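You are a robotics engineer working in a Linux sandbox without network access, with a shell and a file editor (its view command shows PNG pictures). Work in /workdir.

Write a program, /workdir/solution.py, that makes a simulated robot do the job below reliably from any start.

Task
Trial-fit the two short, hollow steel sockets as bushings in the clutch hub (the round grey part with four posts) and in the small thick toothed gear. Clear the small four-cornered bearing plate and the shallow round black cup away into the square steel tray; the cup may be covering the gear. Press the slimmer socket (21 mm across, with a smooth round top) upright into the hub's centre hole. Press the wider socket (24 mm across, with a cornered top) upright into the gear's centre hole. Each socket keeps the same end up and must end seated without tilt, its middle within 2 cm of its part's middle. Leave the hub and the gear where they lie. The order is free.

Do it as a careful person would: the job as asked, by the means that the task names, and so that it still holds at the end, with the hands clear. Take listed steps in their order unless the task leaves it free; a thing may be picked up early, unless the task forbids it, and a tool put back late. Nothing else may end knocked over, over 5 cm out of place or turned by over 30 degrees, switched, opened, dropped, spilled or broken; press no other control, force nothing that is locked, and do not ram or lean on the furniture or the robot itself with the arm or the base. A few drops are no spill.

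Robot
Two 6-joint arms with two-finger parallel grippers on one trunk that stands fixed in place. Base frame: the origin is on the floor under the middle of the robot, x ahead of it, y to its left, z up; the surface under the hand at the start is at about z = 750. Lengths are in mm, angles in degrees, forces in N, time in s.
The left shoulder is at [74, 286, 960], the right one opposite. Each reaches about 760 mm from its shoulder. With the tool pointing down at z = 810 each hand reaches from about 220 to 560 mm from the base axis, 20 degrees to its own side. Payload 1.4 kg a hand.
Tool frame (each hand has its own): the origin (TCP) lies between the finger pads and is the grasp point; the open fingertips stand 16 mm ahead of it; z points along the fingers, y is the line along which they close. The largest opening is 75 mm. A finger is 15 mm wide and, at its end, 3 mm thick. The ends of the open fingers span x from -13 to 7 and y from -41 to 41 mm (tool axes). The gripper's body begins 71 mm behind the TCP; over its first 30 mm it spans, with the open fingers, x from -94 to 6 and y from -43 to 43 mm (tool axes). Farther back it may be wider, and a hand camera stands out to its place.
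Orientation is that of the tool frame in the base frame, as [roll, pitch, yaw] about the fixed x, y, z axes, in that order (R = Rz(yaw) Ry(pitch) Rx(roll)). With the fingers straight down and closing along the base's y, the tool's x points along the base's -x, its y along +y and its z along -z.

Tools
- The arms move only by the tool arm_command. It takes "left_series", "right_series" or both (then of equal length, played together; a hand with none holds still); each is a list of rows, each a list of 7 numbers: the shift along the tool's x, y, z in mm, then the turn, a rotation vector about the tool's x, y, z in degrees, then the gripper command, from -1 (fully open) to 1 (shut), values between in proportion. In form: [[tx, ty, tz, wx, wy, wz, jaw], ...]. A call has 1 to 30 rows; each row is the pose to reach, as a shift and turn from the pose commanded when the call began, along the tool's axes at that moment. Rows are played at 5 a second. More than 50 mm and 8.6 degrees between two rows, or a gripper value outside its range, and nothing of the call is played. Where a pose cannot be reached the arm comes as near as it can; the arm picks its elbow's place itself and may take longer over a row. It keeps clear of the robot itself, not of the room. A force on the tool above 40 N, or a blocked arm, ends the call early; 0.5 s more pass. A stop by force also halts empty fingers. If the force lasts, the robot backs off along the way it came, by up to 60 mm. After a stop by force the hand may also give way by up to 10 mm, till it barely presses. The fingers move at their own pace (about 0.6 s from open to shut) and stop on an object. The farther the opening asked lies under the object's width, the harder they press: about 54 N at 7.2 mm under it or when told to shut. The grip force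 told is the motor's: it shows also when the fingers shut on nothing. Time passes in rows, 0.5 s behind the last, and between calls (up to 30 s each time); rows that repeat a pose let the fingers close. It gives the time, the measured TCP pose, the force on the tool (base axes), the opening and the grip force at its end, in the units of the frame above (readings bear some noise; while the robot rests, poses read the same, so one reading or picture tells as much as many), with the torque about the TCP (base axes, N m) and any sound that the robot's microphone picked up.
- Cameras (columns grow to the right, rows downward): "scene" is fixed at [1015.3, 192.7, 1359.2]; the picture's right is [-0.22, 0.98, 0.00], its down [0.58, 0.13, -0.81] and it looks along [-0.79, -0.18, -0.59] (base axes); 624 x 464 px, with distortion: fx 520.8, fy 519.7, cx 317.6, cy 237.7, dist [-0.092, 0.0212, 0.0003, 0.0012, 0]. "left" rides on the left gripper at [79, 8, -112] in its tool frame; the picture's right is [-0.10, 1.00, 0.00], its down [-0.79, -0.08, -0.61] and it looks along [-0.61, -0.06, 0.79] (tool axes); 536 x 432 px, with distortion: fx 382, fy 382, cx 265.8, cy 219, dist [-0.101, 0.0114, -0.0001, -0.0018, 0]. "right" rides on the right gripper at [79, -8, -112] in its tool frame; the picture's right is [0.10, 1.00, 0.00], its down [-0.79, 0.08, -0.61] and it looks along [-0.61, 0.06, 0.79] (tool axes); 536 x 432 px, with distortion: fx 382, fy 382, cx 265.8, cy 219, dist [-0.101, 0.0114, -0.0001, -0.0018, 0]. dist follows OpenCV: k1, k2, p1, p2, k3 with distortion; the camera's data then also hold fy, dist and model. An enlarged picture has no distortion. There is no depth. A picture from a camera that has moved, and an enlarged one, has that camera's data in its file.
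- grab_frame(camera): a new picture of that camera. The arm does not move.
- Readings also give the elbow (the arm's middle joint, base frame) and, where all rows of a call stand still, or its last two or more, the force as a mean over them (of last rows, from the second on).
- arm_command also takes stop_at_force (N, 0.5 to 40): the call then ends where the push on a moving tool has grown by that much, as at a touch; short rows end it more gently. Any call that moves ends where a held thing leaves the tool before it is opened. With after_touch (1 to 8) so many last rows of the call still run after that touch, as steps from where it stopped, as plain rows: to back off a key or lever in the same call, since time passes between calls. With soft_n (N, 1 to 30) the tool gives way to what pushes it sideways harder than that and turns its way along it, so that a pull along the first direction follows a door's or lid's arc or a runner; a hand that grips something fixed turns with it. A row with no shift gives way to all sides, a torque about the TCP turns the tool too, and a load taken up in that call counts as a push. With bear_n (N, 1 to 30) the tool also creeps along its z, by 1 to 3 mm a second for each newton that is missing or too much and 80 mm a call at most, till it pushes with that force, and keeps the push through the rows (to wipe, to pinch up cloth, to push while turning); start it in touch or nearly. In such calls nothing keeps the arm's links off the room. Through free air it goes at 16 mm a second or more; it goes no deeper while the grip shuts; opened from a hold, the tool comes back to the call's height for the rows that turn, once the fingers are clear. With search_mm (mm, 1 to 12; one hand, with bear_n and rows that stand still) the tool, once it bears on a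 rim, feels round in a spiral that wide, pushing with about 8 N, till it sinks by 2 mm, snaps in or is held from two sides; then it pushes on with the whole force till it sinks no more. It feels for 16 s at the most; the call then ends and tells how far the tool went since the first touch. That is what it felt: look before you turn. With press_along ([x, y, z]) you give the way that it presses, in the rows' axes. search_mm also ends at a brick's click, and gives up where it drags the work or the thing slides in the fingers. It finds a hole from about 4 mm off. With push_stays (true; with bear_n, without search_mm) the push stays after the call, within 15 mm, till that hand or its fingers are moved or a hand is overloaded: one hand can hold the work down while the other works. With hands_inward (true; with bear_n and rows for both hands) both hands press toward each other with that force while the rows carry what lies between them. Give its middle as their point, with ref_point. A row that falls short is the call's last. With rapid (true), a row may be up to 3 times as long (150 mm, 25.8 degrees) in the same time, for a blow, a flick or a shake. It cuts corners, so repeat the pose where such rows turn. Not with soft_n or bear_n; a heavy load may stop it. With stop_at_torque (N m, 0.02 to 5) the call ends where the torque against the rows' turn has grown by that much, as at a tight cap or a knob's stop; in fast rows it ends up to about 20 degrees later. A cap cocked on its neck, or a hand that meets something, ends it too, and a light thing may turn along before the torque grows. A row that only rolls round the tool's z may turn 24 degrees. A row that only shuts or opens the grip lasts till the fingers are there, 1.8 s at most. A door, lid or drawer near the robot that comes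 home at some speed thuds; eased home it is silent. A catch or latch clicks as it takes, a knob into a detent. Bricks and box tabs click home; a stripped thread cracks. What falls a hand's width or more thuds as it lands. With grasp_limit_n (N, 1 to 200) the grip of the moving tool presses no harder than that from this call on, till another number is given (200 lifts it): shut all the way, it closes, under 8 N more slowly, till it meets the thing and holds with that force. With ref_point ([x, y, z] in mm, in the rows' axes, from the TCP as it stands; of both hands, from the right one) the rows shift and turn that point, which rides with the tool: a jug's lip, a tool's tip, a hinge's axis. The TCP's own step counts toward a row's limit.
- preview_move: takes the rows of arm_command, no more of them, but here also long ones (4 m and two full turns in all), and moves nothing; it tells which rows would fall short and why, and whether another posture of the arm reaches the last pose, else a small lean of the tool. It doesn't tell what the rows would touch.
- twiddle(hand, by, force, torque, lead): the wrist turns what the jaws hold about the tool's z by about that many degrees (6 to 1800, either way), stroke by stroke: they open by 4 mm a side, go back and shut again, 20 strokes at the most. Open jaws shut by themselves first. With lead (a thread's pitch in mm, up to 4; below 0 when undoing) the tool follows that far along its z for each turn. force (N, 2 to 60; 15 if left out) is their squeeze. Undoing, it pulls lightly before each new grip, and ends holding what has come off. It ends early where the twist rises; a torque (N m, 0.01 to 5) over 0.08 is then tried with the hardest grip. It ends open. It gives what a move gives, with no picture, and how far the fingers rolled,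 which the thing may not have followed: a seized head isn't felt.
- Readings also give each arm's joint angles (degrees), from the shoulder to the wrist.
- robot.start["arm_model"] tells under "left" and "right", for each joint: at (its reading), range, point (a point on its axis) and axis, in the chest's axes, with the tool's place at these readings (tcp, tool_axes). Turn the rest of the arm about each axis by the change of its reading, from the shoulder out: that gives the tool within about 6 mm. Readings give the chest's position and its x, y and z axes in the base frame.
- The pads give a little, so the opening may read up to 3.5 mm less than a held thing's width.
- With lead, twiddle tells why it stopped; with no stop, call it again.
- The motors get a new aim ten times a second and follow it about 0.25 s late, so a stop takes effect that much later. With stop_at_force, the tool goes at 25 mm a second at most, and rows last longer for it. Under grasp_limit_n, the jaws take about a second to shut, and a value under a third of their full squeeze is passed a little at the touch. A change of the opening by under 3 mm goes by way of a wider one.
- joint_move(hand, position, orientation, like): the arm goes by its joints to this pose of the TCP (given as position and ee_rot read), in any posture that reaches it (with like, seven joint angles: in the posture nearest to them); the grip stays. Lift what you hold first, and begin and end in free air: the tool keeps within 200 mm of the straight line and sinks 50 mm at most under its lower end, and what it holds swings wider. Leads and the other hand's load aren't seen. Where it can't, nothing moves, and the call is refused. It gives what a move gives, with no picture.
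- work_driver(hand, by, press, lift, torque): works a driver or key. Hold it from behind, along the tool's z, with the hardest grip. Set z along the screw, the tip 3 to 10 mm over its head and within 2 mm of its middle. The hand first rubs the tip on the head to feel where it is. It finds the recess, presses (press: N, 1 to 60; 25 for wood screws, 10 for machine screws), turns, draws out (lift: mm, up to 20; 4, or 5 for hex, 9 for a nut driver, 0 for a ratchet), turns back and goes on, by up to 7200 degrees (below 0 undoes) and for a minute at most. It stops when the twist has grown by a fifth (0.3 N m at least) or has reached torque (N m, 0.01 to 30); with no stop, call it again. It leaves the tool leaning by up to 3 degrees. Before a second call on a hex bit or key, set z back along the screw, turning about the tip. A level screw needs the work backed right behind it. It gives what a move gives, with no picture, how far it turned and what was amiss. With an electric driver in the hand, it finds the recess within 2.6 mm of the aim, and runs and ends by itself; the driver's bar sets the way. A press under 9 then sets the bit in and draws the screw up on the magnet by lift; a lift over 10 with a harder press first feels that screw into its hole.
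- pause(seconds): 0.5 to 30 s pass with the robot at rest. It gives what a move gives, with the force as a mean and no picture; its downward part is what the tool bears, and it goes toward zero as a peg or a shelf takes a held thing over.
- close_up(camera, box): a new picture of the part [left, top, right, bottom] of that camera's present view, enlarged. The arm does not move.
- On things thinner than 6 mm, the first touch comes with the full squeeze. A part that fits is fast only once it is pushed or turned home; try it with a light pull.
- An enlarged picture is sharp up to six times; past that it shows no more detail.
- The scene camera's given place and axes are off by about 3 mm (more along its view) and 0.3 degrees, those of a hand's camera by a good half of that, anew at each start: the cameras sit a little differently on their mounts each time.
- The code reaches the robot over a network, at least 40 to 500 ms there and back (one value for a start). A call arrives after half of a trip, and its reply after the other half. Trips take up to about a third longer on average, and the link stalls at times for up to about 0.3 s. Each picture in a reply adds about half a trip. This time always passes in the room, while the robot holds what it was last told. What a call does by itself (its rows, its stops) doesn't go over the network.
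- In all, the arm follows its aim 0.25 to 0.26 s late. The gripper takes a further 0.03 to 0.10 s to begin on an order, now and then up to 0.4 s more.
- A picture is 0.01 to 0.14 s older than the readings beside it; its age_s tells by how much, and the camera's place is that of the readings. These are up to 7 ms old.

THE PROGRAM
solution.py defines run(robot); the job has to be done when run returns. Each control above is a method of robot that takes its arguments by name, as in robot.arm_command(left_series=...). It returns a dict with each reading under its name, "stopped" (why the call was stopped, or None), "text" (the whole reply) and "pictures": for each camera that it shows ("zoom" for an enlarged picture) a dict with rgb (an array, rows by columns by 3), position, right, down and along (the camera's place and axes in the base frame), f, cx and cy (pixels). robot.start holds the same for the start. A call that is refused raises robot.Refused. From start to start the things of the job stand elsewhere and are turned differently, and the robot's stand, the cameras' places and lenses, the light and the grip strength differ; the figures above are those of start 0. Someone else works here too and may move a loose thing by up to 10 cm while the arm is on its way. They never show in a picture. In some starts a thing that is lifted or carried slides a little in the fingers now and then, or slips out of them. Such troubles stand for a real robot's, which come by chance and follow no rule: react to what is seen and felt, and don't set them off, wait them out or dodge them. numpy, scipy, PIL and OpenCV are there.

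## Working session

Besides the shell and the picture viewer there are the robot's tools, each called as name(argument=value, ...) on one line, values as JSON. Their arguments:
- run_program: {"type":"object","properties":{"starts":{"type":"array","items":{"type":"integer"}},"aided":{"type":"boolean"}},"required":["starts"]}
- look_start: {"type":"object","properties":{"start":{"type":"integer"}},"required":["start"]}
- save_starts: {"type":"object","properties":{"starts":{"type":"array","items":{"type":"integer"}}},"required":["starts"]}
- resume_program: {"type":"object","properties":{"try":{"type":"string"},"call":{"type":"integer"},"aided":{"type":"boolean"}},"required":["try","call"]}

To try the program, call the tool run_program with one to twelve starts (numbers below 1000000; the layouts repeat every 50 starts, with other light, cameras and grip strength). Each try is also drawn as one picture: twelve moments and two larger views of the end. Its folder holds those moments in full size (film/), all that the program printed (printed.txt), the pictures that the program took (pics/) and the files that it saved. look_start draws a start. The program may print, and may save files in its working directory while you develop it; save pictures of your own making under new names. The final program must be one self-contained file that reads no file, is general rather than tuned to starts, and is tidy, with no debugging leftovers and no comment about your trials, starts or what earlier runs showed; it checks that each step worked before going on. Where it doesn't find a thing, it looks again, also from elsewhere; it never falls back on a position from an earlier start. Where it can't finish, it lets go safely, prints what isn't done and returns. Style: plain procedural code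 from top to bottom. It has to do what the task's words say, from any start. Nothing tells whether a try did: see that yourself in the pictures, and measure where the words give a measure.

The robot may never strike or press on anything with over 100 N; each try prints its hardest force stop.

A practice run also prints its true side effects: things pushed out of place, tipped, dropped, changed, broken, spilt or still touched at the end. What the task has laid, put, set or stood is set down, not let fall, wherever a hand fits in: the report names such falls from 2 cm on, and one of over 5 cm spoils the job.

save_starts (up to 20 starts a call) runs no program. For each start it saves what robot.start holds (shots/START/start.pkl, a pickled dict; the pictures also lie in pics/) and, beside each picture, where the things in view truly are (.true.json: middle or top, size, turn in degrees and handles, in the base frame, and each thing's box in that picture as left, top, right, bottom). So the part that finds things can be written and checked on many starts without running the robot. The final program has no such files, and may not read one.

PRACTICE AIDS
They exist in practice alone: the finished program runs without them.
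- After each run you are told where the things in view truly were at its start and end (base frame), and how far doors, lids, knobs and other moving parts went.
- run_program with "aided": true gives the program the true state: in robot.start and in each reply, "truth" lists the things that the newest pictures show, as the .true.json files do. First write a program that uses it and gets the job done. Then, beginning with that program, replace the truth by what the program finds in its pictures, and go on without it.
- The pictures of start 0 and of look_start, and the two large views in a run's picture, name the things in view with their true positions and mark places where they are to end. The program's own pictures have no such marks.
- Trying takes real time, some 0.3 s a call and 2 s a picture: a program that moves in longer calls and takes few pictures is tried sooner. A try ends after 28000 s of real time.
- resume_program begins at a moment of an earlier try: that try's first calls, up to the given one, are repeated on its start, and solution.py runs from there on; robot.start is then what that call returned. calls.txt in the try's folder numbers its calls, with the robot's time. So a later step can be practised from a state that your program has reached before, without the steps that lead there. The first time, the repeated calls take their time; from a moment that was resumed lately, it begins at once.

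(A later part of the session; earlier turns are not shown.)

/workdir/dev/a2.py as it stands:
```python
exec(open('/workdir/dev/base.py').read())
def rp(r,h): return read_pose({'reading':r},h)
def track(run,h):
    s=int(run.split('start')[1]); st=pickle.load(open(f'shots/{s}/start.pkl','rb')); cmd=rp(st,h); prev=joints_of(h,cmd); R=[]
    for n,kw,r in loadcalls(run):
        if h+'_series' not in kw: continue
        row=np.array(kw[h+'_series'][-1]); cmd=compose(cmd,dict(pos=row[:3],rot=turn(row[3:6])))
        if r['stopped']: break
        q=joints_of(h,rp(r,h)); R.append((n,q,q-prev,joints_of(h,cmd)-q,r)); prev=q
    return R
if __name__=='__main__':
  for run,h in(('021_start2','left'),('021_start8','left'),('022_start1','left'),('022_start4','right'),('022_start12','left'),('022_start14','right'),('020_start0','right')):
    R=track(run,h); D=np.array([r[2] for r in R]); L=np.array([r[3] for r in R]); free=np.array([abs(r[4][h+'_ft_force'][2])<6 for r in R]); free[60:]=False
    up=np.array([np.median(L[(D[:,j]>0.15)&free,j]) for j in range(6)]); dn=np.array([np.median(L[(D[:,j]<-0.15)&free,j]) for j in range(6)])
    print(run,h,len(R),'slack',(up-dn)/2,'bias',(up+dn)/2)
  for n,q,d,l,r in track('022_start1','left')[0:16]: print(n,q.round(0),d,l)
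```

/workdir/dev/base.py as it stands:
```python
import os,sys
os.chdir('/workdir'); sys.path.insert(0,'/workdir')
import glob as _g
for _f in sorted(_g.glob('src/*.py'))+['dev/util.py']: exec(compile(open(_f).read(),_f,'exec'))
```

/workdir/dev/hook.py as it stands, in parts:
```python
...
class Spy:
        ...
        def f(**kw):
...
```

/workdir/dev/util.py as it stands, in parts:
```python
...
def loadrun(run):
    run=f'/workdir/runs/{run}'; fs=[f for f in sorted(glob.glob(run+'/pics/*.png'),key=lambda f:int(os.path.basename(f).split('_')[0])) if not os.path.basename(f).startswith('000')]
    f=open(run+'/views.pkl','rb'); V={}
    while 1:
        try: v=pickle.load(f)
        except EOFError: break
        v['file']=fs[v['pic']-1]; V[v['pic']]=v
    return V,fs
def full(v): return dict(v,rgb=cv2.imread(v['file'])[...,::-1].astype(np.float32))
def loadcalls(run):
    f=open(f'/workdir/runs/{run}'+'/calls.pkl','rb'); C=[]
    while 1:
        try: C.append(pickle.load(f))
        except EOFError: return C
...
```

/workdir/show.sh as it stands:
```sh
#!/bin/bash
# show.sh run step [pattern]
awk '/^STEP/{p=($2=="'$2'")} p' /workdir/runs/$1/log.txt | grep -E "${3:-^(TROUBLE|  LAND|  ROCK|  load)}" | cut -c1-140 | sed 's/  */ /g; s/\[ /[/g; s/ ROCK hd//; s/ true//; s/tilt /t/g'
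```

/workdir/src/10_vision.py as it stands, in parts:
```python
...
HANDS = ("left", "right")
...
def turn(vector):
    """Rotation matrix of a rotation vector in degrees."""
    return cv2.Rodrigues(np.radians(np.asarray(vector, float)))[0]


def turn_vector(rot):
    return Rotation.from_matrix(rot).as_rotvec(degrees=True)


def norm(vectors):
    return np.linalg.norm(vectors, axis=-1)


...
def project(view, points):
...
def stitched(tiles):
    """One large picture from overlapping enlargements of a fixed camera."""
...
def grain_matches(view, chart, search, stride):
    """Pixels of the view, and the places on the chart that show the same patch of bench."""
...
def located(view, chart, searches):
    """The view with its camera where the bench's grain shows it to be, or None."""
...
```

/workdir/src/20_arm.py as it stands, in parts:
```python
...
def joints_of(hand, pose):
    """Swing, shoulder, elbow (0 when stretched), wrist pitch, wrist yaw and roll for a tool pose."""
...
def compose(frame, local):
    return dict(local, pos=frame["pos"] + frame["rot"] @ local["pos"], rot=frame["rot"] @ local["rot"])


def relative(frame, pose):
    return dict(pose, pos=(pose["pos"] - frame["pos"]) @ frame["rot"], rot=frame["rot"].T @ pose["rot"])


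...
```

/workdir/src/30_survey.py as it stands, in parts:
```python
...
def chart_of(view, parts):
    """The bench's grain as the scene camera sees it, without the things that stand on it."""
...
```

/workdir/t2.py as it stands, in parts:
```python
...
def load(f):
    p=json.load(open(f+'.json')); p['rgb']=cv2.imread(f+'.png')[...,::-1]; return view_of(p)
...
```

```bash
cd /workdir; for s in 0 3 8 10 13 14 21 27 28 31; do echo "== $s $(grep 'plan slim' runs/027_start$s/log.txt | tail -1 | sed 's/np.float64//g' | cut -c30-)"; ./show.sh 027_start$s slim | grep -v -E 't-?6 .*yaw -?(1[0-9]|2[0-9]) | load' ; done
```

```text
== 0 0493), ('left', (-40.4), 12))
 LAND 2 [-0.7 -3.7 0.4]
 -56 t6 [-0.2 -1.2 0.3] t5.3 Fz 16.0 [0 0 16] H176 yaw -7 t5
 -49 t6 [0. -0.1 0.2] t5.1 Fz 15.9 [1 0 16] H176 yaw 0 t5
 -41 t6 [-0.2 0.1 -0.8] t5.1 Fz 15.1 [1 1 15] H178 yaw 3 t6
 -34 t6 [-0.9 1.2 -0.9] t4.9 Fz 16.1 [1 0 15] H-176 yaw 4 t6
 -26 t6 [-1.2 2.8 -1.1] t5.0 Fz 15.0 [1 1 15] H-168 yaw 4 t6
 -19 t6 [-1.1 4.6 -1.3] t5.1 Fz 16.3 [1 1 15] H-160 yaw 3 t6
 LAND 2 [-1.2 2.4 -0.8]
 -21 t-6 [-0.6 1.3 -0.3] t5.8 Fz 16.1 [-1 0 16] H-157 yaw 0 t5
 -29 t-6 [0.4 0.9 -0.7] t5.6 Fz 18.2 [0 0 16] H-157 yaw -7 t6
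 -59 t-6 [0.1 0.5 -0.3] t5.8 Fz 16.6 [-1 0 15] H-157 yaw 8 t6
 -66 t-6 [0.5 0. -2. ] t5.7 Fz 15.8 [-1 -1 14] H-157 yaw 1 t6
TROUBLE the hub is not where it was
== 3 5047), ('right', (50.0), 21))
TROUBLE the slim is not where it was
 LAND 2 [0.7 -2.8 0.4]
 10 t6 [0.2 -0.4 -1. ] t6.1 Fz 13.7 [0 1 15] H-73 yaw 7 t7
 40 t6 [-0.2 -0.3 -1.2] t6.4 Fz 16.5 [-1 1 15] H-73 yaw -8 t7
 47 t6 [-0. 0.2 -2.6] t5.9 Fz 15.0 [-1 1 14] H-73 yaw 0 t6
 55 t6 [0.1 1.7 -4.7] t5.7 Fz 15.1 [-1 0 12] H-66 yaw 0 t5
 55 t0 [0.7 1.9 -17. ] t0.3 Fz 18.1 [0 0 2] H-66 yaw 0 t0
 55 t0 [0.8 1.8 -17.9] t0.3 Fz 21.2 [0 0 2] H-66 yaw 0 t0
 55 t0 [0.7 1.9 -17.9] t0.4 Fz 22.5 [0 0 2] H-66 yaw 0 t0
== 8 888), ('left', (-7.2), 33))
TROUBLE the slim is not where it was
 LAND 6 [1.9 -1.5 -1.3]
 -35 t6 [1.8 -0.1 -0.2] t5.0 Fz 12.2 [2 0 16] H2 yaw -8 t5
 -28 t6 [1.6 -0.4 -0.2] t5.2 Fz 11.3 [2 0 16] H2 yaw 0 t5
 -20 t6 [1.3 -1.2 -0.2] t5.2 Fz 8.9 [1 0 16] H2 yaw 7 t5
 LAND 2 [-0.7 2.1 -2. ]
 -20 t-6 [-0. 0.3 -1. ] t5.9 Fz 15.9 [0 -1 15] H2 yaw 7 t6
 -28 t-6 [0. -0.3 -1.3] t5.3 Fz 11.7 [-1 -1 15] H2 yaw 0 t5
 -35 t-6 [-1. -2.3 -3.3] t4.8 Fz 11.4 [-1 -1 13] H-7 yaw 1 t5
 -35 t0 [-3.1 -2.2 -14. ] t0.7 Fz 12.6 [0 0 3] H-6 yaw 0 t0
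 -35 t0 [-3.3 -1.7 -14.9] t0.2 Fz 14.9 [0 0 2] H-6 yaw 0 t0
 -35 t0 [-3.1 -1.2 -15.3] t0.2 Fz 15.2 [0 0 2] H-6 yaw 0 t0
== 10 4227), ('right', (55.1), 21))
 LAND 6 [2.5 -1.7 -0.7]
 8 t6 [2.7 1. 0. ] t4.9 Fz 12.4 [2 3 16] H-90 yaw 8 t4
 LAND 2 [0.1 1.7 -1. ]
 53 t-6 [1.5 2.7 -2. ] t6.0 Fz 16.5 [0 1 16] H-90 yaw 9 t6
 46 t-6 [0.6 1.1 -0.5] t5.8 Fz 18.0 [1 0 16] H-90 yaw 1 t6
 38 t-6 [0.6 1.2 -0.6] t6.1 Fz 18.5 [1 0 16] H-90 yaw -6 t7
 8 t-6 [0.2 0.6 -0.8] t5.5 Fz 15.9 [0 -1 16] H-90 yaw 9 t6
 LAND 2 [1.5 1.9 -0.1]
 8 t-6 [1. 1.7 -0.7] t5.3 Fz 17.3 [1 1 16] H-90 yaw 9 t6
 38 t-6 [0.2 0.3 -0.6] t5.9 Fz 16.1 [1 -1 16] H-90 yaw -7 t7
 46 t-6 [-0. 0.2 -3.6] t5.7 Fz 16.3 [1 -1 13] H-90 yaw 0 t6
 46 t0 [0.1 0.1 -15.7] t0.1 Fz 16.0 [0 0 2] H-90 yaw 0 t0
 46 t0 [0.3 -0. -16.5] t0.1 Fz 20.2 [0 0 2] H-90 yaw 0 t0
 46 t0 [0.8 -0.1 -17.1] t0.2 Fz 19.7 [0 0 2] H-90 yaw 0 t0
== 13 
 LAND 2 [0.8 -2.9 -0.4]
 -60 t6 [0.8 -1.5 -0.3] t6.5 Fz 14.6 [1 -1 16] H-98 yaw -7 t7
 -52 t6 [0.6 -1.2 -0.4] t6.8 Fz 14.9 [1 0 16] H-98 yaw 0 t7
 -45 t6 [0.3 -0.7 -0.4] t6.9 Fz 15.6 [1 0 16] H-98 yaw 7 t7
 -15 t6 [0.2 -0.9 -0.4] t6.8 Fz 11.1 [1 0 16] H-98 yaw -7 t7
 LAND 6 [2.9 0.8 -0.1]
 -15 t-6 [3. -3.1 0.2] t4.5 Fz 16.5 [2 -5 16] H-98 yaw -7 t4
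 LAND 2 [0.8 3.3 0.1]
 -60 t-6 [1.3 1.4 -0.5] t4.5 Fz 12.1 [1 -1 16] H-98 yaw -7 t4
 -52 t-6 [0.2 -0.3 -0.5] t4.9 Fz 11.3 [-1 -1 16] H-98 yaw 0 t5
 -45 t-6 [0.2 0.2 -0.4] t5.2 Fz 13.6 [0 -1 16] H-98 yaw 8 t5
 -15 t-6 [0.1 -0. -0.8] t5.5 Fz 17.1 [0 -1 16] H-98 yaw -7 t6
 LAND 4 [-0.4 -1.5 -0.1]
 -15 t6 [-0.4 -0.9 -0.6] t6.3 Fz 9.9 [0 1 16] H-98 yaw -6 t6
 -45 t6 [-0.2 -0.7 -0.8] t5.6 Fz 14.2 [1 1 15] H-98 yaw 8 t6
 -52 t6 [-0.5 -0.4 -3. ] t5.3 Fz 13.6 [1 1 13] H-98 yaw 1 t6
TROUBLE the left arm was stopped: stopped in row 20 (left hand): the arm was blocked; the commanded pose is now the measured one
TROUBLE no hand reaches both the slim socket and the hub
== 14 407), ('right', (38.5), 21))
 LAND 6 [3.5 -1.6 0.9]
 8 t6 [3.4 3.3 0.9] t4.9 Fz 14.4 [3 5 16] H-90 yaw 9 t4
 LAND 4 [1.7 3. -0.1]
 53 t-6 [-1.9 -1.5 -4. ] t5.2 Fz 16.6 [1 1 16] H-90 yaw 8 t6
 53 t0 [1.7 0.8 -0.1] t0.9 Fz 21.4 [0 2 16] H-90 yaw 8 t2
 53 t0 [2.5 1.2 -0.1] t0.3 Fz 21.6 [1 3 16] H-90 yaw 8 t1
 LAND 4 [0.9 4.5 0.5]
 8 t-6 [-0.3 2.1 -0.3] t5.2 Fz 15.3 [-1 1 16] H-90 yaw 8 t6
 38 t-6 [0.3 -0.1 -0.3] t5.9 Fz 16.1 [1 -1 16] H-90 yaw -7 t7
 46 t-6 [-0.2 -0.3 -2.9] t6.2 Fz 15.7 [1 -1 13] H-90 yaw 1 t7
 46 t0 [0.1 -0.2 -15. ] t0.1 Fz 17.6 [0 0 2] H-90 yaw 0 t0
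 46 t0 [0.6 -0.2 -15.7] t0.2 Fz 20.5 [0 0 2] H-90 yaw 0 t0
== 21 3954), ('right', (57.7), 30))
 LAND 2 [0.2 -3.4 -0.5]
 8 t6 [-1. -0.8 -0.3] t5.3 Fz 14.9 [-1 0 16] H-90 yaw 8 t5
 38 t6 [-0.4 -0.4 -0.4] t6.4 Fz 13.0 [-1 1 16] H-90 yaw -7 t6
 45 t6 [-0.3 0.4 -2.5] t5.9 Fz 12.2 [0 1 14] H-91 yaw 1 t6
 45 t0 [-2.1 1.3 -13. ] t0.7 Fz 13.8 [0 0 3] H-91 yaw 1 t0
 45 t0 [-2.7 0.9 -13.8] t0.5 Fz 18.3 [0 0 2] H-90 yaw 0 t0
 45 t0 [-2.7 0.4 -13.9] t0.3 Fz 15.7 [0 0 2] H-90 yaw 0 t0
== 27 213), ('right', (36.0), 33))
 LAND 4 [2.5 -1.5 -0. ]
 8 t6 [3.1 -0.4 0.5] t6.0 Fz 15.8 [3 2 16] H-90 yaw -8 t5
 16 t6 [3.3 -1.2 0.2] t6.8 Fz 13.8 [3 1 16] H-90 yaw 0 t6
 23 t6 [3.2 -2.1 0.1] t6.6 Fz 11.3 [3 1 16] H-90 yaw 7 t6
 53 t6 [0.9 -6.3 0.4] t6.5 Fz 9.7 [4 -2 16] H-90 yaw -8 t6
 LAND 2 [-0. 2.6 -1.1]
 53 t-6 [-4.9 -1.8 -5.4] t6.0 Fz 16.7 [1 -1 15] H-90 yaw -8 t6
 53 t0 [0.5 0.6 -0. ] t1.6 Fz 17.1 [0 0 16] H-90 yaw -8 t2
 53 t0 [0.7 0.3 -0.4] t0.6 Fz 17.5 [0 1 16] H-90 yaw -8 t1
 LAND 6 [0.4 1.5 -0.7]
 8 t-6 [0.3 0.3 -0.6] t5.1 Fz 9.1 [0 -1 15] H-90 yaw -7 t6
 16 t-6 [-1.9 -2.3 -2. ] t5.2 Fz 9.4 [0 -1 14] H-91 yaw 1 t6
 23 t-6 [-4.2 -6.4 -3.8] t4.5 Fz 13.7 [0 -1 12] H-83 yaw 0 t5
 23 t0 [-5. -6.5 -12.7] t0.7 Fz 9.7 [0 0 3] H-82 yaw 0 t0
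 23 t0 [-5.5 -6.2 -14.3] t0.1 Fz 13.2 [0 0 2] H-83 yaw 0 t0
 23 t0 [-6. -6.3 -14.4] t0.3 Fz 12.8 [0 0 2] H-83 yaw 0 t0
== 28 1365), ('left', (-50.7), 30))
TROUBLE the slim is not where it was
 LAND 2 [0.3 -0.2 -0. ]
 -52 t6 [0.6 -1.1 -0.6] t6.5 Fz 15.7 [1 0 16] H-90 yaw -7 t7
 -45 t6 [0.5 -0.6 -0.7] t6.6 Fz 17.0 [1 1 16] H-90 yaw 0 t7
 -37 t6 [-0.7 2. -5.5] t5.7 Fz 13.9 [0 1 11] H-83 yaw 1 t6
 -37 t0 [-0.8 2.2 -13.6] t0.2 Fz 13.7 [0 0 3] H-83 yaw 0 t0
 -37 t0 [0. 2.6 -14.7] t0.3 Fz 16.6 [0 0 2] H-82 yaw 0 t0
 -37 t0 [0.9 3.1 -14.9] t0.3 Fz 15.5 [0 0 2] H-83 yaw 0 t0
== 31 5285), ('left', (-28.9), 12))
 LAND 2 [-0.5 -1.5 0.1]
 -48 t6 [0.9 2.4 0.2] t5.2 Fz 16.2 [3 2 17] H-176 yaw -8 t5
 -41 t6 [2.1 5.3 0. ] t4.9 Fz 17.4 [6 3 16] H-176 yaw 0 t5
 -33 t6 [3. 8. -0.3] t5.1 Fz 17.0 [8 6 16] H-176 yaw 8 t5
 LAND 2 [-0.4 1.9 -0.5]
 -33 t-6 [2. 0.4 -2. ] t6.1 Fz 17.6 [0 -1 15] H-176 yaw 8 t9
 -40 t-6 [2.6 0. -2.2] t5.6 Fz 17.9 [0 -2 15] H-176 yaw 0 t9
 -48 t-6 [2. -1.7 -4.3] t4.8 Fz 17.6 [0 -2 13] H178 yaw 0 t8
 -48 t0 [2.4 -2. -7.3] t0.3 Fz 21.2 [1 -1 10] H178 yaw 0 t7
 -48 t0 [2.2 -1.9 -9.6] t0.2 Fz 21.8 [1 -1 9] H178 yaw 0 t6
 -48 t0 [1.3 -2. -12.1] t0.4 Fz 22.6 [1 0 7] H178 yaw 0 t3
 -48 t0 [0.8 -1.9 -17.1] t0.2 Fz 21.8 [0 0 2] H178 yaw 0 t1
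 -48 t0 [1. -2.2 -18.2] t0.4 Fz 21.9 [0 0 2] H178 yaw 0 t0
 -48 t0 [1.4 -1.9 -18.9] t0.1 Fz 23.5 [0 0 2] H177 yaw 0 t0
```

```bash
cd /workdir && for s in 14 27; do grep -B7 -A3 'ROCK hd 53 t-6' runs/027_start$s/log.txt | cut -c1-150; done; cat runs/02[67]*/log.txt | grep 'look pic' | awk '{print $5}' | sort -n | awk '{a[NR]=$1} END{for(i=0;i<=20;i++) printf "%s ",a[1+int(i*i/400*(NR-1))]; print NR}'
```

```text
      TRUE slim [510.0, -18.0, 783.0] -126.0 7 [768.0, 798.0]
    #82 t142 r 7 [508.2, -22.0, 802.8] F [2.7, -0.6, 3.0] gap 17.0 53.1   
      TRUE slim [510.0, -18.0, 782.0] -126.0 7 [767.0, 797.0]
  LAND 4 [ 1.7  3.  -0.1]
    #83 t147 r 21 [509.7, -26.7, 799.0] F [-4.2, -0.4, 16.6] gap 17.0 53.3   
      TRUE slim [511.0, -19.0, 782.0] -127.0 6 [767.0, 797.0]
    look pic 48 r None tool [512.3 -31.6 798.1] [ 50.4 -19.8   5.7] shift [ 2.6 -4.9 -0.9] [ 0.7  0.5 -1.3]
  ROCK hd 53 t-6 [-1.9 -1.5 -4. ] tilt 5.2 Fz 16.6 true [ 1  1 16] H-90 yaw 8 tilt 6
    #85 t153 r 20 [505.7, -24.2, 797.6] F [-4.0, -1.7, 21.4] gap 17.0 53.1   
      TRUE slim [510.0, -18.0, 782.0] -127.0 2 [767.0, 796.0]
    look pic 49 r 82 tool [510.  -26.6 802. ] [ 52.7 -21.6   1.1] shift [ 4.3 -2.4  4.4] [ 0.6 -0.4 -1.4]
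    look pic 51 r 73 tool [561.6 -24.7 807.2] [ 49.2 -32.6   7.6] shift [ 1.9 -0.8  2.1] [-0.6 -2.1  0.6]
    #82 t110 r 8 [559.5, -23.4, 800.0] F [-8.1, -3.7, 1.3] gap 16.8 59.8   
      TRUE slim [559.0, -20.0, 782.0] 173.0 7 [766.0, 797.0]
  LAND 2 [-0.   2.6 -1.1]
    #83 t115 r 22 [560.2, -29.4, 795.8] F [-5.7, -1.6, 16.7] gap 16.8 59.7   
      TRUE slim [561.0, -21.0, 781.0] 172.0 6 [766.0, 797.0]
    look pic 52 r None tool [562.1 -30.2 797.9] [ 48.5 -32.    7.2] shift [ 1.9 -0.8  2.1] [-0.6 -2.1  0.6]
  ROCK hd 53 t-6 [-4.9 -1.8 -5.4] tilt 6.0 Fz 16.7 true [ 1 -1 15] H-90 yaw -8 tilt 6
    #85 t120 r 20 [555.3, -25.9, 796.2] F [-3.9, -0.9, 17.1] gap 16.8 59.5   
      TRUE slim [560.0, -20.0, 782.0] 172.0 2 [767.0, 796.0]
    look pic 53 r 68 tool [560.1 -23.6 803.1] [ 51.9 -34.3   1.1] shift [4.8 2.3 6.9] [-0.4 -3.2  0.7]
None None None 39 54 64 80 88 101 111 120 127 136 146 158 173 187 207 235 347 775 927
```

```bash
cd /workdir && grep -c 'look pic.*None' runs/02[4-7]*/log.txt | grep -v ':0'; cat > /tmp/b.py <<'E'
exec(open('/workdir/dev/base.py').read())
I=[]
for run in ('027_start14','027_start27','027_start8'):
    V,fs=loadrun(run)
    for v in [v for v in V.values() if v['sure'] is False and v['tag'].startswith('look')][:1]:
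        T=[t for t in V.values() if 'mosaic' in t['tag'] and 'scene' in t['tag'] and t['pic']<v['pic']][-16:]; large=stitched([full(t) for t in T]); nxt=[t for t in V.values() if t['pic']>T[-1]['pic'] and t['tag'].startswith('look')][0]
        chart=chart_of(large,nxt['parts']); f=full(v)
        for S in((8,),(10,10,3),(14,3),(24,3),(40,8,3)):
            r=located(f,chart,S); print(run,v['pic'],S,r and (r['agreeing'],r['pos']-f['pos']),len(grain_matches(f,chart,S[0],26 if S[0]>10 else 16)[0]))
            if r: g=r
        im=cv2.imread(v['file'])
        for p in project(g,grain_matches(g,chart,3,16)[1]): cv2.circle(im,tuple(p.astype(int)),2,(0,255,0),-1)
        I.append(im)
cv2.imwrite('v/a.png',np.hstack(I))
E
python /tmp/b.py
```

```text
runs/024_start1/log.txt:1
runs/024_start2/log.txt:3
runs/024_start4/log.txt:4
runs/026_start0/log.txt:2
runs/026_start1/log.txt:1
runs/026_start14/log.txt:1
runs/026_start23/log.txt:1
runs/026_start4/log.txt:1
runs/026_start5/log.txt:2
runs/026_start8/log.txt:1
runs/027_start14/log.txt:1
runs/027_start27/log.txt:1
027_start14 48 (8,) None 8
027_start14 48 (10, 10, 3) (np.int64(67), array([-0.02,  2.51,  2.65])) 15
027_start14 48 (14, 3) (np.int64(67), array([-0.03,  2.52,  2.65])) 20
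027_start14 48 (24, 3) (np.int64(65), array([-0.03,  2.5 ,  2.63])) 46
027_start14 48 (40, 8, 3) (np.int64(68), array([-0.09,  2.68,  2.74])) 78
027_start27 52 (8,) None 4
027_start27 52 (10, 10, 3) None 5
027_start27 52 (14, 3) None 6
027_start27 52 (24, 3) (np.int64(46), array([1.63, 3.22, 1.26])) 35
027_start27 52 (40, 8, 3) (np.int64(54), array([1.62, 3.19, 1.96])) 62
```

View /workdir/v/a.png

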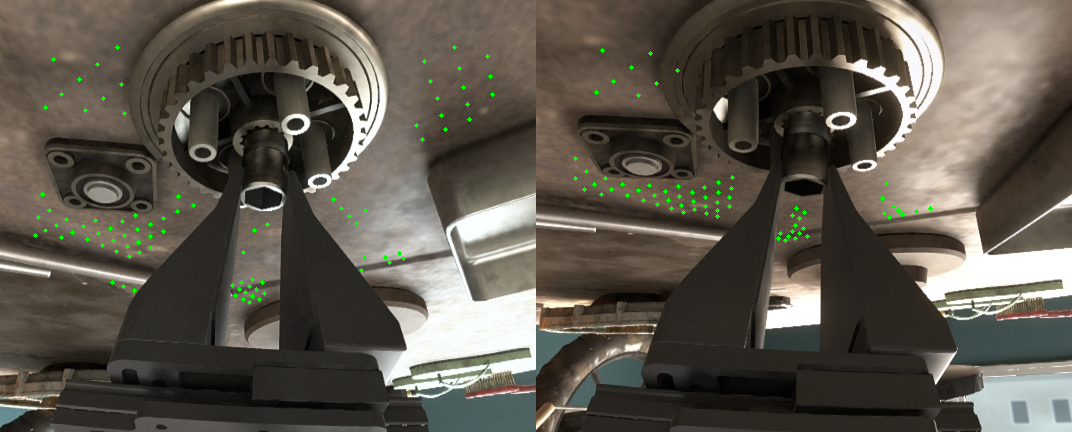

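```bash
cd /workdir && cat > dev/a4.py <<'E'
__name__='x'
exec(open('/workdir/dev/a2.py').read())
for run in sys.argv[1:]:
  for h in HANDS:
    s=int(run.split('start')[1]); st=pickle.load(open(f'shots/{s}/start.pkl','rb')); cmd=rp(st,h); mx=np.zeros(6); md=0; ma=0; H=[]
    for n,kw,r in loadcalls(run):
        if h+'_series' not in kw: continue
        q=joints_of(h,rp(r,h)); c0=cmd; D=[]
        for i,row in enumerate(np.array(kw[h+'_series'])):
            cmd=compose(c0,dict(pos=row[:3],rot=turn(row[3:6]))); e=relative(rp(r,h),cmd); D.append(norm(e['pos']))
        H.append((n,q.round(),joints_of(h,cmd)-q,r[h+'_ft_force']))
        if r['stopped']:
            for x in H[-4:]: print('     ',*x)
            print('   STOP',len(D),np.round(D[-13:]),norm(turn_vector(e['rot'])).round(1)); break
        mx=np.maximum(mx,abs(joints_of(h,cmd)-q)); md=max(md,D[-1].round()); ma=max(ma,norm(turn_vector(e['rot'])).round(1)); last=rp(r,h)
    if md>50: print(run,h,'max ok',mx,md,ma)
E
python dev/a4.py 027_start{13,8,27,21,28,3}
```

```text
      139 [-32.  57.  50.  48.  -6.   0.] [ 0.52  5.38  3.37  8.12  4.43 -0.37] [1.7, -3.9, 13.3]
      141 [-32.  58.  48.  50. -10.  -7.] [ 0.53  5.95  3.32  7.91  5.3  -0.43] [-5.4, 0.4, 14.2]
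      143 [-31.  61.  43.  55. -13. -14.] [ 0.7   5.38  3.89  6.21  5.24 -0.66] [2.5, -3.0, 13.6]
      145 [-33.  58.  49.  48.  -9. -14.] [-0.12  5.19  4.03  9.29  2.11 -0.26] [2.4, -2.1, 0.0]
   STOP 20 [105. 105. 105. 113. 113. 113. 105. 105. 105. 113. 113. 113. 105.] 18.6
027_start13 left max ok [0.87 7.12 3.89 8.33 5.5  1.69] 111.0 18.4
027_start8 left max ok [0.78 7.29 4.24 8.19 5.44 1.8 ] 120.0 18.6
027_start27 right max ok [0.85 7.49 3.87 8.47 5.46 1.78] 116.0 18.3
027_start21 right max ok [0.45 6.94 4.24 8.23 4.72 1.19] 114.0 17.7
027_start28 left max ok [0.52 6.31 3.89 8.27 6.01 1.13] 108.0 17.6
027_start3 right max ok [0.53 8.27 4.08 7.02 4.76 1.05] 114.0 16.7
```

```bash
cd /workdir && ls && wc -l src/* dev/* && cat src/10_vision.py
```

```text
__pycache__
build.sh
dev
kin.py
mf.py
mont.py
pics
runs
shots
show.sh
solution.py
src
start0
summ.py
summ2.py
t1.py
t2.py
t3.py
t4.py
t5.py
t6.py
t7.py
t8.py
v
  342 src/10_vision.py
  295 src/20_arm.py
  128 src/30_survey.py
   99 src/40_plan.py
  139 src/50_handle.py
   93 src/60_press.py
   58 src/70_run.py
   10 dev/a1.py
   16 dev/a2.py
    4 dev/a3.py
   16 dev/a4.py
    9 dev/aided.py
    4 dev/base.py
   28 dev/base0.py
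    4 dev/ed.py
   46 dev/exp1.py
   22 dev/exp2.py
   18 dev/exp3.py
   36 dev/exp4.py
   48 dev/exp5.py
   23 dev/exp6.py
   51 dev/exp7.py
   14 dev/exp8.py
    3 dev/exp9.py
   33 dev/expb.py
   57 dev/hook.py
   12 dev/kin2.py
   17 dev/plan_test.py
   52 dev/util.py
   75 dev/vis0.py
 1752 total
import cv2
import numpy as np
from scipy.optimize import least_squares
from scipy.spatial.transform import Rotation

TABLE = 750.0
UP = np.array([0.0, 0.0, 1.0])
HANDS = ("left", "right")
BASE = {"left": np.array([60.0, 300.0, 960.0]), "right": np.array([60.0, -300.0, 960.0])}


# ---------------------------------------------------------------- geometry

def turn(vector):
    """Rotation matrix of a rotation vector in degrees."""
    return cv2.Rodrigues(np.radians(np.asarray(vector, float)))[0]


def turn_vector(rot):
    return Rotation.from_matrix(rot).as_rotvec(degrees=True)


def norm(vectors):
    return np.linalg.norm(vectors, axis=-1)


def unit(vectors):
    return vectors / (norm(vectors)[..., None] + 1e-9)


def bearing(vector):
    return np.degrees(np.arctan2(vector[1], vector[0]))


def wrap(angle, period):
    return (angle + period / 2) % period - period / 2


def nudged(thing, change):
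    """A copy of a camera or part, shifted by change[:3] and turned by change[3:]."""
    return dict(thing, pos=thing["pos"] + change[:3], rot=turn(change[3:]) @ thing["rot"])


# ---------------------------------------------------------------- cameras

def view_of(picture):
    u, _, vt = np.linalg.svd(np.array([picture["right"], picture["down"], picture["along"]], float).T)
    return {"rgb": np.asarray(picture["rgb"], np.float32),
            "pos": np.array(picture["position"], float), "rot": u @ vt,
            "f": np.array([picture["f"], picture.get("fy", picture["f"])], float),
            "c": np.array([picture["cx"], picture["cy"]], float),
            "dist": np.array(picture.get("dist", np.zeros(5)), float)}


def project(view, points):
    local = (np.asarray(points, float) - view["pos"]) @ view["rot"]
    depth = np.maximum(local[..., 2], 1.0)
    x, y = np.clip(local[..., 0] / depth, -1.5, 1.5), np.clip(local[..., 1] / depth, -1.5, 1.5)
    if view["dist"].any():
        k1, k2, p1, p2, k3 = view["dist"]
        r2 = x * x + y * y
        gain = 1 + r2 * (k1 + r2 * (k2 + r2 * k3))
        x, y = (x * gain + 2 * p1 * x * y + p2 * (r2 + 2 * x * x),
                y * gain + p1 * (r2 + 2 * y * y) + 2 * p2 * x * y)
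    return np.stack([x, y], -1) * view["f"] + view["c"]


def on_level(view, pixels, z):
    """Where the rays through these pixels meet the horizontal plane at height z."""
    lens = np.array([[view["f"][0], 0, view["c"][0]], [0, view["f"][1], view["c"][1]], [0, 0, 1]])
    flat = cv2.undistortPoints(np.asarray(pixels, float).reshape(-1, 1, 2), lens, view["dist"])[:, 0]
    rays = np.c_[flat, np.ones(len(flat))] @ view["rot"].T
    return view["pos"] + rays * ((z - view["pos"][2]) / np.minimum(rays[:, 2:], -0.05))


def in_picture(view, pixels, border=3):
    size = np.array(view["rgb"].shape[1::-1])
    return ((pixels >= border) & (pixels < size - 1 - border)).all(-1)


def sample(image, pixels):
    return cv2.remap(image, pixels.astype(np.float32), None, cv2.INTER_LINEAR, borderMode=cv2.BORDER_REPLICATE)


def blur(image, sigma):
    return cv2.GaussianBlur(image, (0, 0), sigma)


def top_view(view, image, corner, shape, cell, z):
    """The plane at height z as seen from straight above (rows along x), and where it is in view."""
    points = np.empty((*shape, 3))
    points[..., 0] = corner[0] + cell * np.arange(shape[0])[:, None]
    points[..., 1] = corner[1] + cell * np.arange(shape[1])
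    points[..., 2] = z
    pixels = project(view, points)
    return sample(image, pixels), in_picture(view, pixels)


def stitched(tiles):
    """One large picture from overlapping enlargements of a fixed camera."""
    f = np.mean([tile["f"][0] for tile in tiles])
    size = np.array(tiles[0]["rgb"].shape[1::-1])
    low = np.min([-tile["c"] / tile["f"] for tile in tiles], 0) * f
    high = np.max([(size - tile["c"]) / tile["f"] for tile in tiles], 0) * f
    ramps = [np.minimum(np.arange(n), np.arange(n)[::-1]).clip(0, 40) for n in size]
    feather = np.outer(ramps[1], ramps[0]).astype(np.float32)[..., None]
    total = 0
    for tile in tiles:
        scale = f / tile["f"]
        place = np.c_[np.diag(scale), -tile["c"] * scale - low]
        total = total + cv2.warpAffine(np.dstack([tile["rgb"] * feather, feather]), place, (high - low).astype(int))
    return dict(tiles[0], rgb=total[..., :3] / (total[..., 3:] + 1e-6), f=np.array([f, f]), c=-low)


# ---------------------------------------------------------------- locating a camera by the bench's grain

MAP_CORNER = np.array([-50.0, -850.0])
MAP_CELL = 0.75
MAP_SHAPE = np.array([1400, 2260])


def grain(view, corner, shape):
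    """The fine mottling of the bench top, freed of shading."""
    grey, seen = top_view(view, blur(view["rgb"].mean(2), 0.6), corner, shape, MAP_CELL, TABLE)
    weight = seen.astype(np.float32)
    fine, coarse = (blur(np.log(grey + 12) * weight, s) / (blur(weight, s) + 1e-6) for s in (1.2, 5.3))
    return np.tanh((fine - coarse) / 0.05) * weight


def peak_offset(before, peak, after):
    return 0.5 * (after - before) / np.maximum(2 * peak - before - after, 1e-6)


def grain_matches(view, chart, search, stride):
    """Pixels of the view, and the places on the chart that show the same patch of bench."""
    half = 18
    middle = on_level(view, [[view["c"][0], 100]], TABLE)[0, :2]
    span = min(1.2 * (view["pos"][2] - TABLE) + 80, 280)
    low, high = (np.clip((middle + s - MAP_CORNER) / MAP_CELL, search, MAP_SHAPE - search).astype(int)
                 for s in (-span, span))
    found = []
    if (high - low).min() > 2 * half:
        seen = grain(view, MAP_CORNER + low * MAP_CELL, high - low)
        for i in range(half, seen.shape[0] - half, stride):
            for j in range(half, seen.shape[1] - half, stride):
                patch = seen[i - half:i + half + 1, j - half:j + half + 1]
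                if np.count_nonzero(patch) < 0.99 * patch.size:
                    continue
                row, col, wide = low[0] + i, low[1] + j, half + search
                fit = cv2.matchTemplate(chart[row - wide:row + wide + 1, col - wide:col + wide + 1], patch,
                                        cv2.TM_CCOEFF_NORMED)
                _, best, _, (q, p) = cv2.minMaxLoc(fit)
                if best > 0.5 and 0 < min(p, q) and max(p, q) < 2 * search:
                    found.append([row, col, row - search + p + peak_offset(*fit[p - 1:p + 2, q]),
                                  col - search + q + peak_offset(*fit[p, q - 1:q + 2])])
    places = MAP_CORNER + np.reshape(found, (-1, 2, 2)) * MAP_CELL
    places = np.concatenate([places, np.full((len(places), 2, 1), TABLE)], -1)
    return places[:, 0], places[:, 1]


def located(view, chart, searches):
    """The view with its camera where the bench's grain shows it to be, or None."""
    change = np.zeros(6)
    for search in searches:
        guess = nudged(view, change)
        expected, places = grain_matches(guess, chart, search, 26 if search > 10 else 16)
        if len(places) < 12:
            return None
        if search > 10:
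            keep = cv2.findHomography(expected[:, :2], places[:, :2], cv2.RANSAC, 2.0)[1].ravel() > 0
            expected, places = expected[keep], places[keep]
        pixels = project(guess, expected)

        def misfit(x):
            return np.r_[(project(nudged(view, x), places) - pixels).ravel(), x / 50]

        change = least_squares(misfit, change, loss="soft_l1", f_scale=0.5).x
        change = least_squares(misfit, change, loss="cauchy", f_scale=0.25).x
    agreeing = (norm(misfit(change)[:-6].reshape(-1, 2)) < 0.8).sum()
    return dict(nudged(view, change), agreeing=agreeing) if agreeing >= 30 and norm(change[3:]) < 14 else None


# ---------------------------------------------------------------- the parts' edges

def ring(radius, z, low=False, middle=(0, 0)):
    """Rows of [point, tangent, flag]; flagged edges lie low on a socket, where it may hide them itself."""
    a = np.linspace(0, 2 * np.pi, int(np.clip(6 * radius, 24, 150)), endpoint=False)
    zero = 0 * a
    return np.c_[middle[0] + radius * np.cos(a), middle[1] + radius * np.sin(a), zero + z,
                 -np.sin(a), np.cos(a), zero, zero + low]


def line(start, end, count, low=False):
    tangent = unit(np.subtract(end, start).astype(float))
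    return np.c_[np.linspace(start, end, count), np.tile(tangent, (count, 1)), np.full(count, low)]


def all_round(edges, times):
    spins = [turn([0, 0, 360 * k / times]).T for k in range(times)]
    return np.vstack([np.c_[edges[:, :3] @ spin, edges[:, 3:6] @ spin, edges[:, 6]] for spin in spins])


SOCKETS = ("wide", "slim")
SOCKET_RADIUS, SOCKET_HEIGHT = 9.2, 28.0
SOCKET_FOOT = np.vstack([ring(9.2, 0.7, True), ring(9.2, 9.5, True)])
EDGES = {
    "hub": np.vstack([ring(12.6, 18), ring(37.2, 21), ring(51.3, 5.5), ring(55.6, 5.5)]),
    "posts": np.vstack([ring(12.5, 18), ring(37.2, 20.8),
                        all_round(np.vstack([ring(r, 31.8, middle=(25.6, 0)) for r in (3.1, 4.9)]), 4)]),
    "cup": np.vstack([ring(27.9, 13.5), ring(24.5, 13.5), ring(11, 7.5), ring(6, 7.5)]),
    "gear": np.vstack([ring(26.2, 14.5), ring(21.7, 13.9), ring(12.9, 13.9), ring(8.7, 13.9)]),
    "plate": np.vstack([ring(9.6, 11), ring(13.4, 11), ring(15.6, 11),
                        all_round(np.vstack([line([26.2, -17, 5], [26.2, 17, 5], 30),
                                             ring(5.9, 5, middle=(17.5, 17.5)),
                                             ring(3.3, 5, middle=(17.5, 17.5))]), 4)]),
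    "tray": all_round(line([84, -68, 39], [84, 68, 39], 70), 4),
    "stool": ring(55, 167),
    "slim": np.vstack([SOCKET_FOOT, ring(9.25, 26.8),
                       all_round(np.vstack([line([-3.4, 7.05, 28], [3.4, 7.05, 28], 10),
                                            line([8.15, 0, 14], [8.15, 0, 26], 8, True)]), 6)]),
    "wide": np.vstack([SOCKET_FOOT,
                       all_round(np.vstack([line([-2.8, 8.55, 28], [2.8, 8.55, 28], 7),
                                            line([-3.55, 8.5, 13], [-3.55, 8.5, 26], 9, True),
                                            line([3.55, 8.5, 13], [3.55, 8.5, 26], 9, True)]), 6)]),
}
YAWS = {"plate": np.arange(0, 90, 4.0), "tray": np.arange(0, 90, 2.0), "posts": np.arange(0, 90, 3.0),
        "slim": np.arange(0, 60, 6.0), "wide": np.arange(0, 60, 6.0)}


def outline(view, part):
    """Points and tangents of those edges of the part that the camera can see."""
    edges = part["edges"] if "edges" in part else EDGES[part["kind"]]
    if part["kind"] in SOCKETS:
        eye = unit((view["pos"] - part["pos"]) @ part["rot"] - SOCKET_HEIGHT / 2 * UP)
        outside = (norm(edges[:, :2]) > SOCKET_RADIUS - 0.2) & (edges[:, :2] @ unit(eye[:2]) > 1.5)
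        mouth = edges[:, :2] + (SOCKET_HEIGHT - edges[:, 2:3]) * eye[:2] / max(eye[2], 0.01)
        inside = (norm(mouth) < SOCKET_RADIUS - 1.5) & (edges[:, 2] > 12)
        flank = SOCKET_RADIUS * unit(np.cross(eye, UP))
        edges = np.vstack([edges[(edges[:, 6] == 0) | outside | inside]] + [
            line(side * flank + 2 * UP, side * flank + 25 * UP, int(2 + 24 * norm(eye[:2]))) for side in (-1, 1)])
    return part["pos"] + edges[:, :3] @ part["rot"].T, edges[:, 3:6] @ part["rot"].T


def edge_field(rgb, sigma):
    """Edge directions as doubled-angle vectors, and their squared strength, over all three colours."""
    logs = blur(np.log(rgb + 12), sigma)
    gx, gy = cv2.Scharr(logs, -1, 1, 0) / 32, cv2.Scharr(logs, -1, 0, 1) / 32
    mean = np.full((1, 3), 1 / 3, np.float32)
    xx, yy, xy = (cv2.transform(product, mean) for product in (gx * gx, gy * gy, gx * gy))
    return np.dstack([xx - yy, 2 * xy, xx + yy])


def candidates(view, kind, low, high, count, foot=TABLE):
    """The places between the corners low and high where the picture's edges best match the part's."""
    cell = 1.5 if kind in ("tray", "stool") else 0.7
    edges = EDGES[kind][EDGES[kind][:, 6] == 0]
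    half = int(norm(edges[:, :2]).max() / cell) + 3
    corner = np.asarray(low[:2]) - half * cell
    shape = ((np.asarray(high[:2]) - low[:2]) / cell).astype(int) + 2 * half + 1
    pixels_per_cell = cell * view["f"][0] / norm(view["pos"] - np.r_[corner + shape * cell / 2, foot])
    image = blur(view["rgb"], 0.4 * pixels_per_cell)
    fields = {}
    for z in np.unique(edges[:, 2]):
        rgb, seen = top_view(view, image, corner, shape, cell, foot + z)
        field = edge_field(rgb, 0.5)
        fields[z] = [blur(field[..., k] * seen / (field[..., 2] + 0.04 ** 2), 0.7) for k in (0, 1)]
    best, best_yaw = np.full(shape, -1, np.float32), np.zeros(shape, np.float32)
    for yaw in YAWS.get(kind, [0.0]):
        spin = turn([0, 0, yaw]).T
        cells = np.round(edges[:, :3] @ spin / cell).astype(int) + half
        tx, ty, _ = (edges[:, 3:6] @ spin).T
        match = 0
        for z, field in fields.items():
            for layer, weight in zip(field, (tx * tx - ty * ty, -2 * tx * ty)):
                kernel = np.zeros((2 * half + 1, 2 * half + 1), np.float32)
                np.add.at(kernel, (cells[:, 0], cells[:, 1]), weight * (edges[:, 2] == z) / len(edges))
                match = match + cv2.filter2D(layer, -1, kernel)
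        best_yaw[match > best] = yaw
        best = np.maximum(best, match)
    best, best_yaw = best[half:-half, half:-half].copy(), best_yaw[half:-half, half:-half]
    found = []
    for _ in range(count):
        _, match, _, (j, i) = cv2.minMaxLoc(best)
        if match > 0.1:
            found.append({"kind": kind, "pos": np.array([low[0] + i * cell, low[1] + j * cell, foot]),
                          "rot": turn([0, 0, best_yaw[i, j]]), "match": match})
        cv2.circle(best, (j, i), max(3, half // 5), -1, -1)
    return found


def edge_profiles(view, part, offsets):
    """For each visible model point: its pixel, its normal, and the edge strength across it."""
    if "field" not in view:
        view["field"] = edge_field(view["rgb"], 0.9)
    points, tangents = outline(view, part)
    pixels = project(view, points)
    normals = unit(project(view, points + 0.1 * tangents) - pixels) @ [[0, 1], [-1, 0]]
    keep = in_picture(view, pixels)
    if "hidden" in view:
        keep &= sample(view["hidden"], pixels[None])[0] == 0
    field = sample(view["field"], pixels[:, None] + normals[:, None] * offsets[:, None])
    nx, ny = normals.T[..., None]
    across = field[..., 0] * (nx * nx - ny * ny) + field[..., 1] * 2 * nx * ny
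    return points[keep], pixels[keep], normals[keep], across[keep], field[keep, :, 2], keep.mean()


def fitted(views, part, freedom=None):
    """The part moved onto the pictures' edges, with a score from 0 to 1 for how well they agree.

    freedom tells how far each of the six coordinates may be expected to change."""
    if freedom is None:
        freedom = [5, 5, 0, 0, 0, 5 * (part["kind"] in YAWS)]
    x = np.zeros(6)
    for reach in (1.6, 1.0, 0.6):
        now = nudged(part, x * freedom)
        terms = []
        for view in views:
            scale = view["f"][0] / norm(part["pos"] - view["pos"])
            offsets = np.linspace(-1, 1, 17) * max(reach * scale, 2.0)
            points, pixels, normals, across, power, _ = edge_profiles(view, now, offsets)
            strength = across / np.sqrt(power + 1e-6)
            rows, k = np.arange(len(points)), strength[:, 1:-1].argmax(1) + 1
            peak = strength[rows, k].clip(0)
            fine = peak_offset(strength[rows, k - 1], peak, strength[rows, k + 1]).clip(-1, 1)
            targets = pixels + normals * (offsets[k] + fine * (offsets[1] - offsets[0]))[:, None]
            terms.append((view, (points - now["pos"]) @ now["rot"], targets,
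                          normals * (peak / (peak + 0.02) / scale)[:, None]))

        def misfit(x):
            moved = nudged(part, x * freedom)
            return np.concatenate([0.3 * x] + [
                ((project(view, moved["pos"] + local @ moved["rot"].T) - targets) * weights).sum(1)
                for view, local, targets, weights in terms])

        x = least_squares(misfit, x, loss="soft_l1", f_scale=0.1).x
    part = nudged(part, x * freedom)
    scores = []
    for view in views:
        scale = view["f"][0] / norm(part["pos"] - view["pos"])
        _, _, _, across, power, shown = edge_profiles(view, part, np.linspace(-1, 1, 5) * max(0.3 * scale, 0.7))
        scores.append((across / (power + 0.02 ** 2)).max(1).mean() if shown > 0.3 else 0.0)
    return dict(part, score=float(np.mean(scores)))
```

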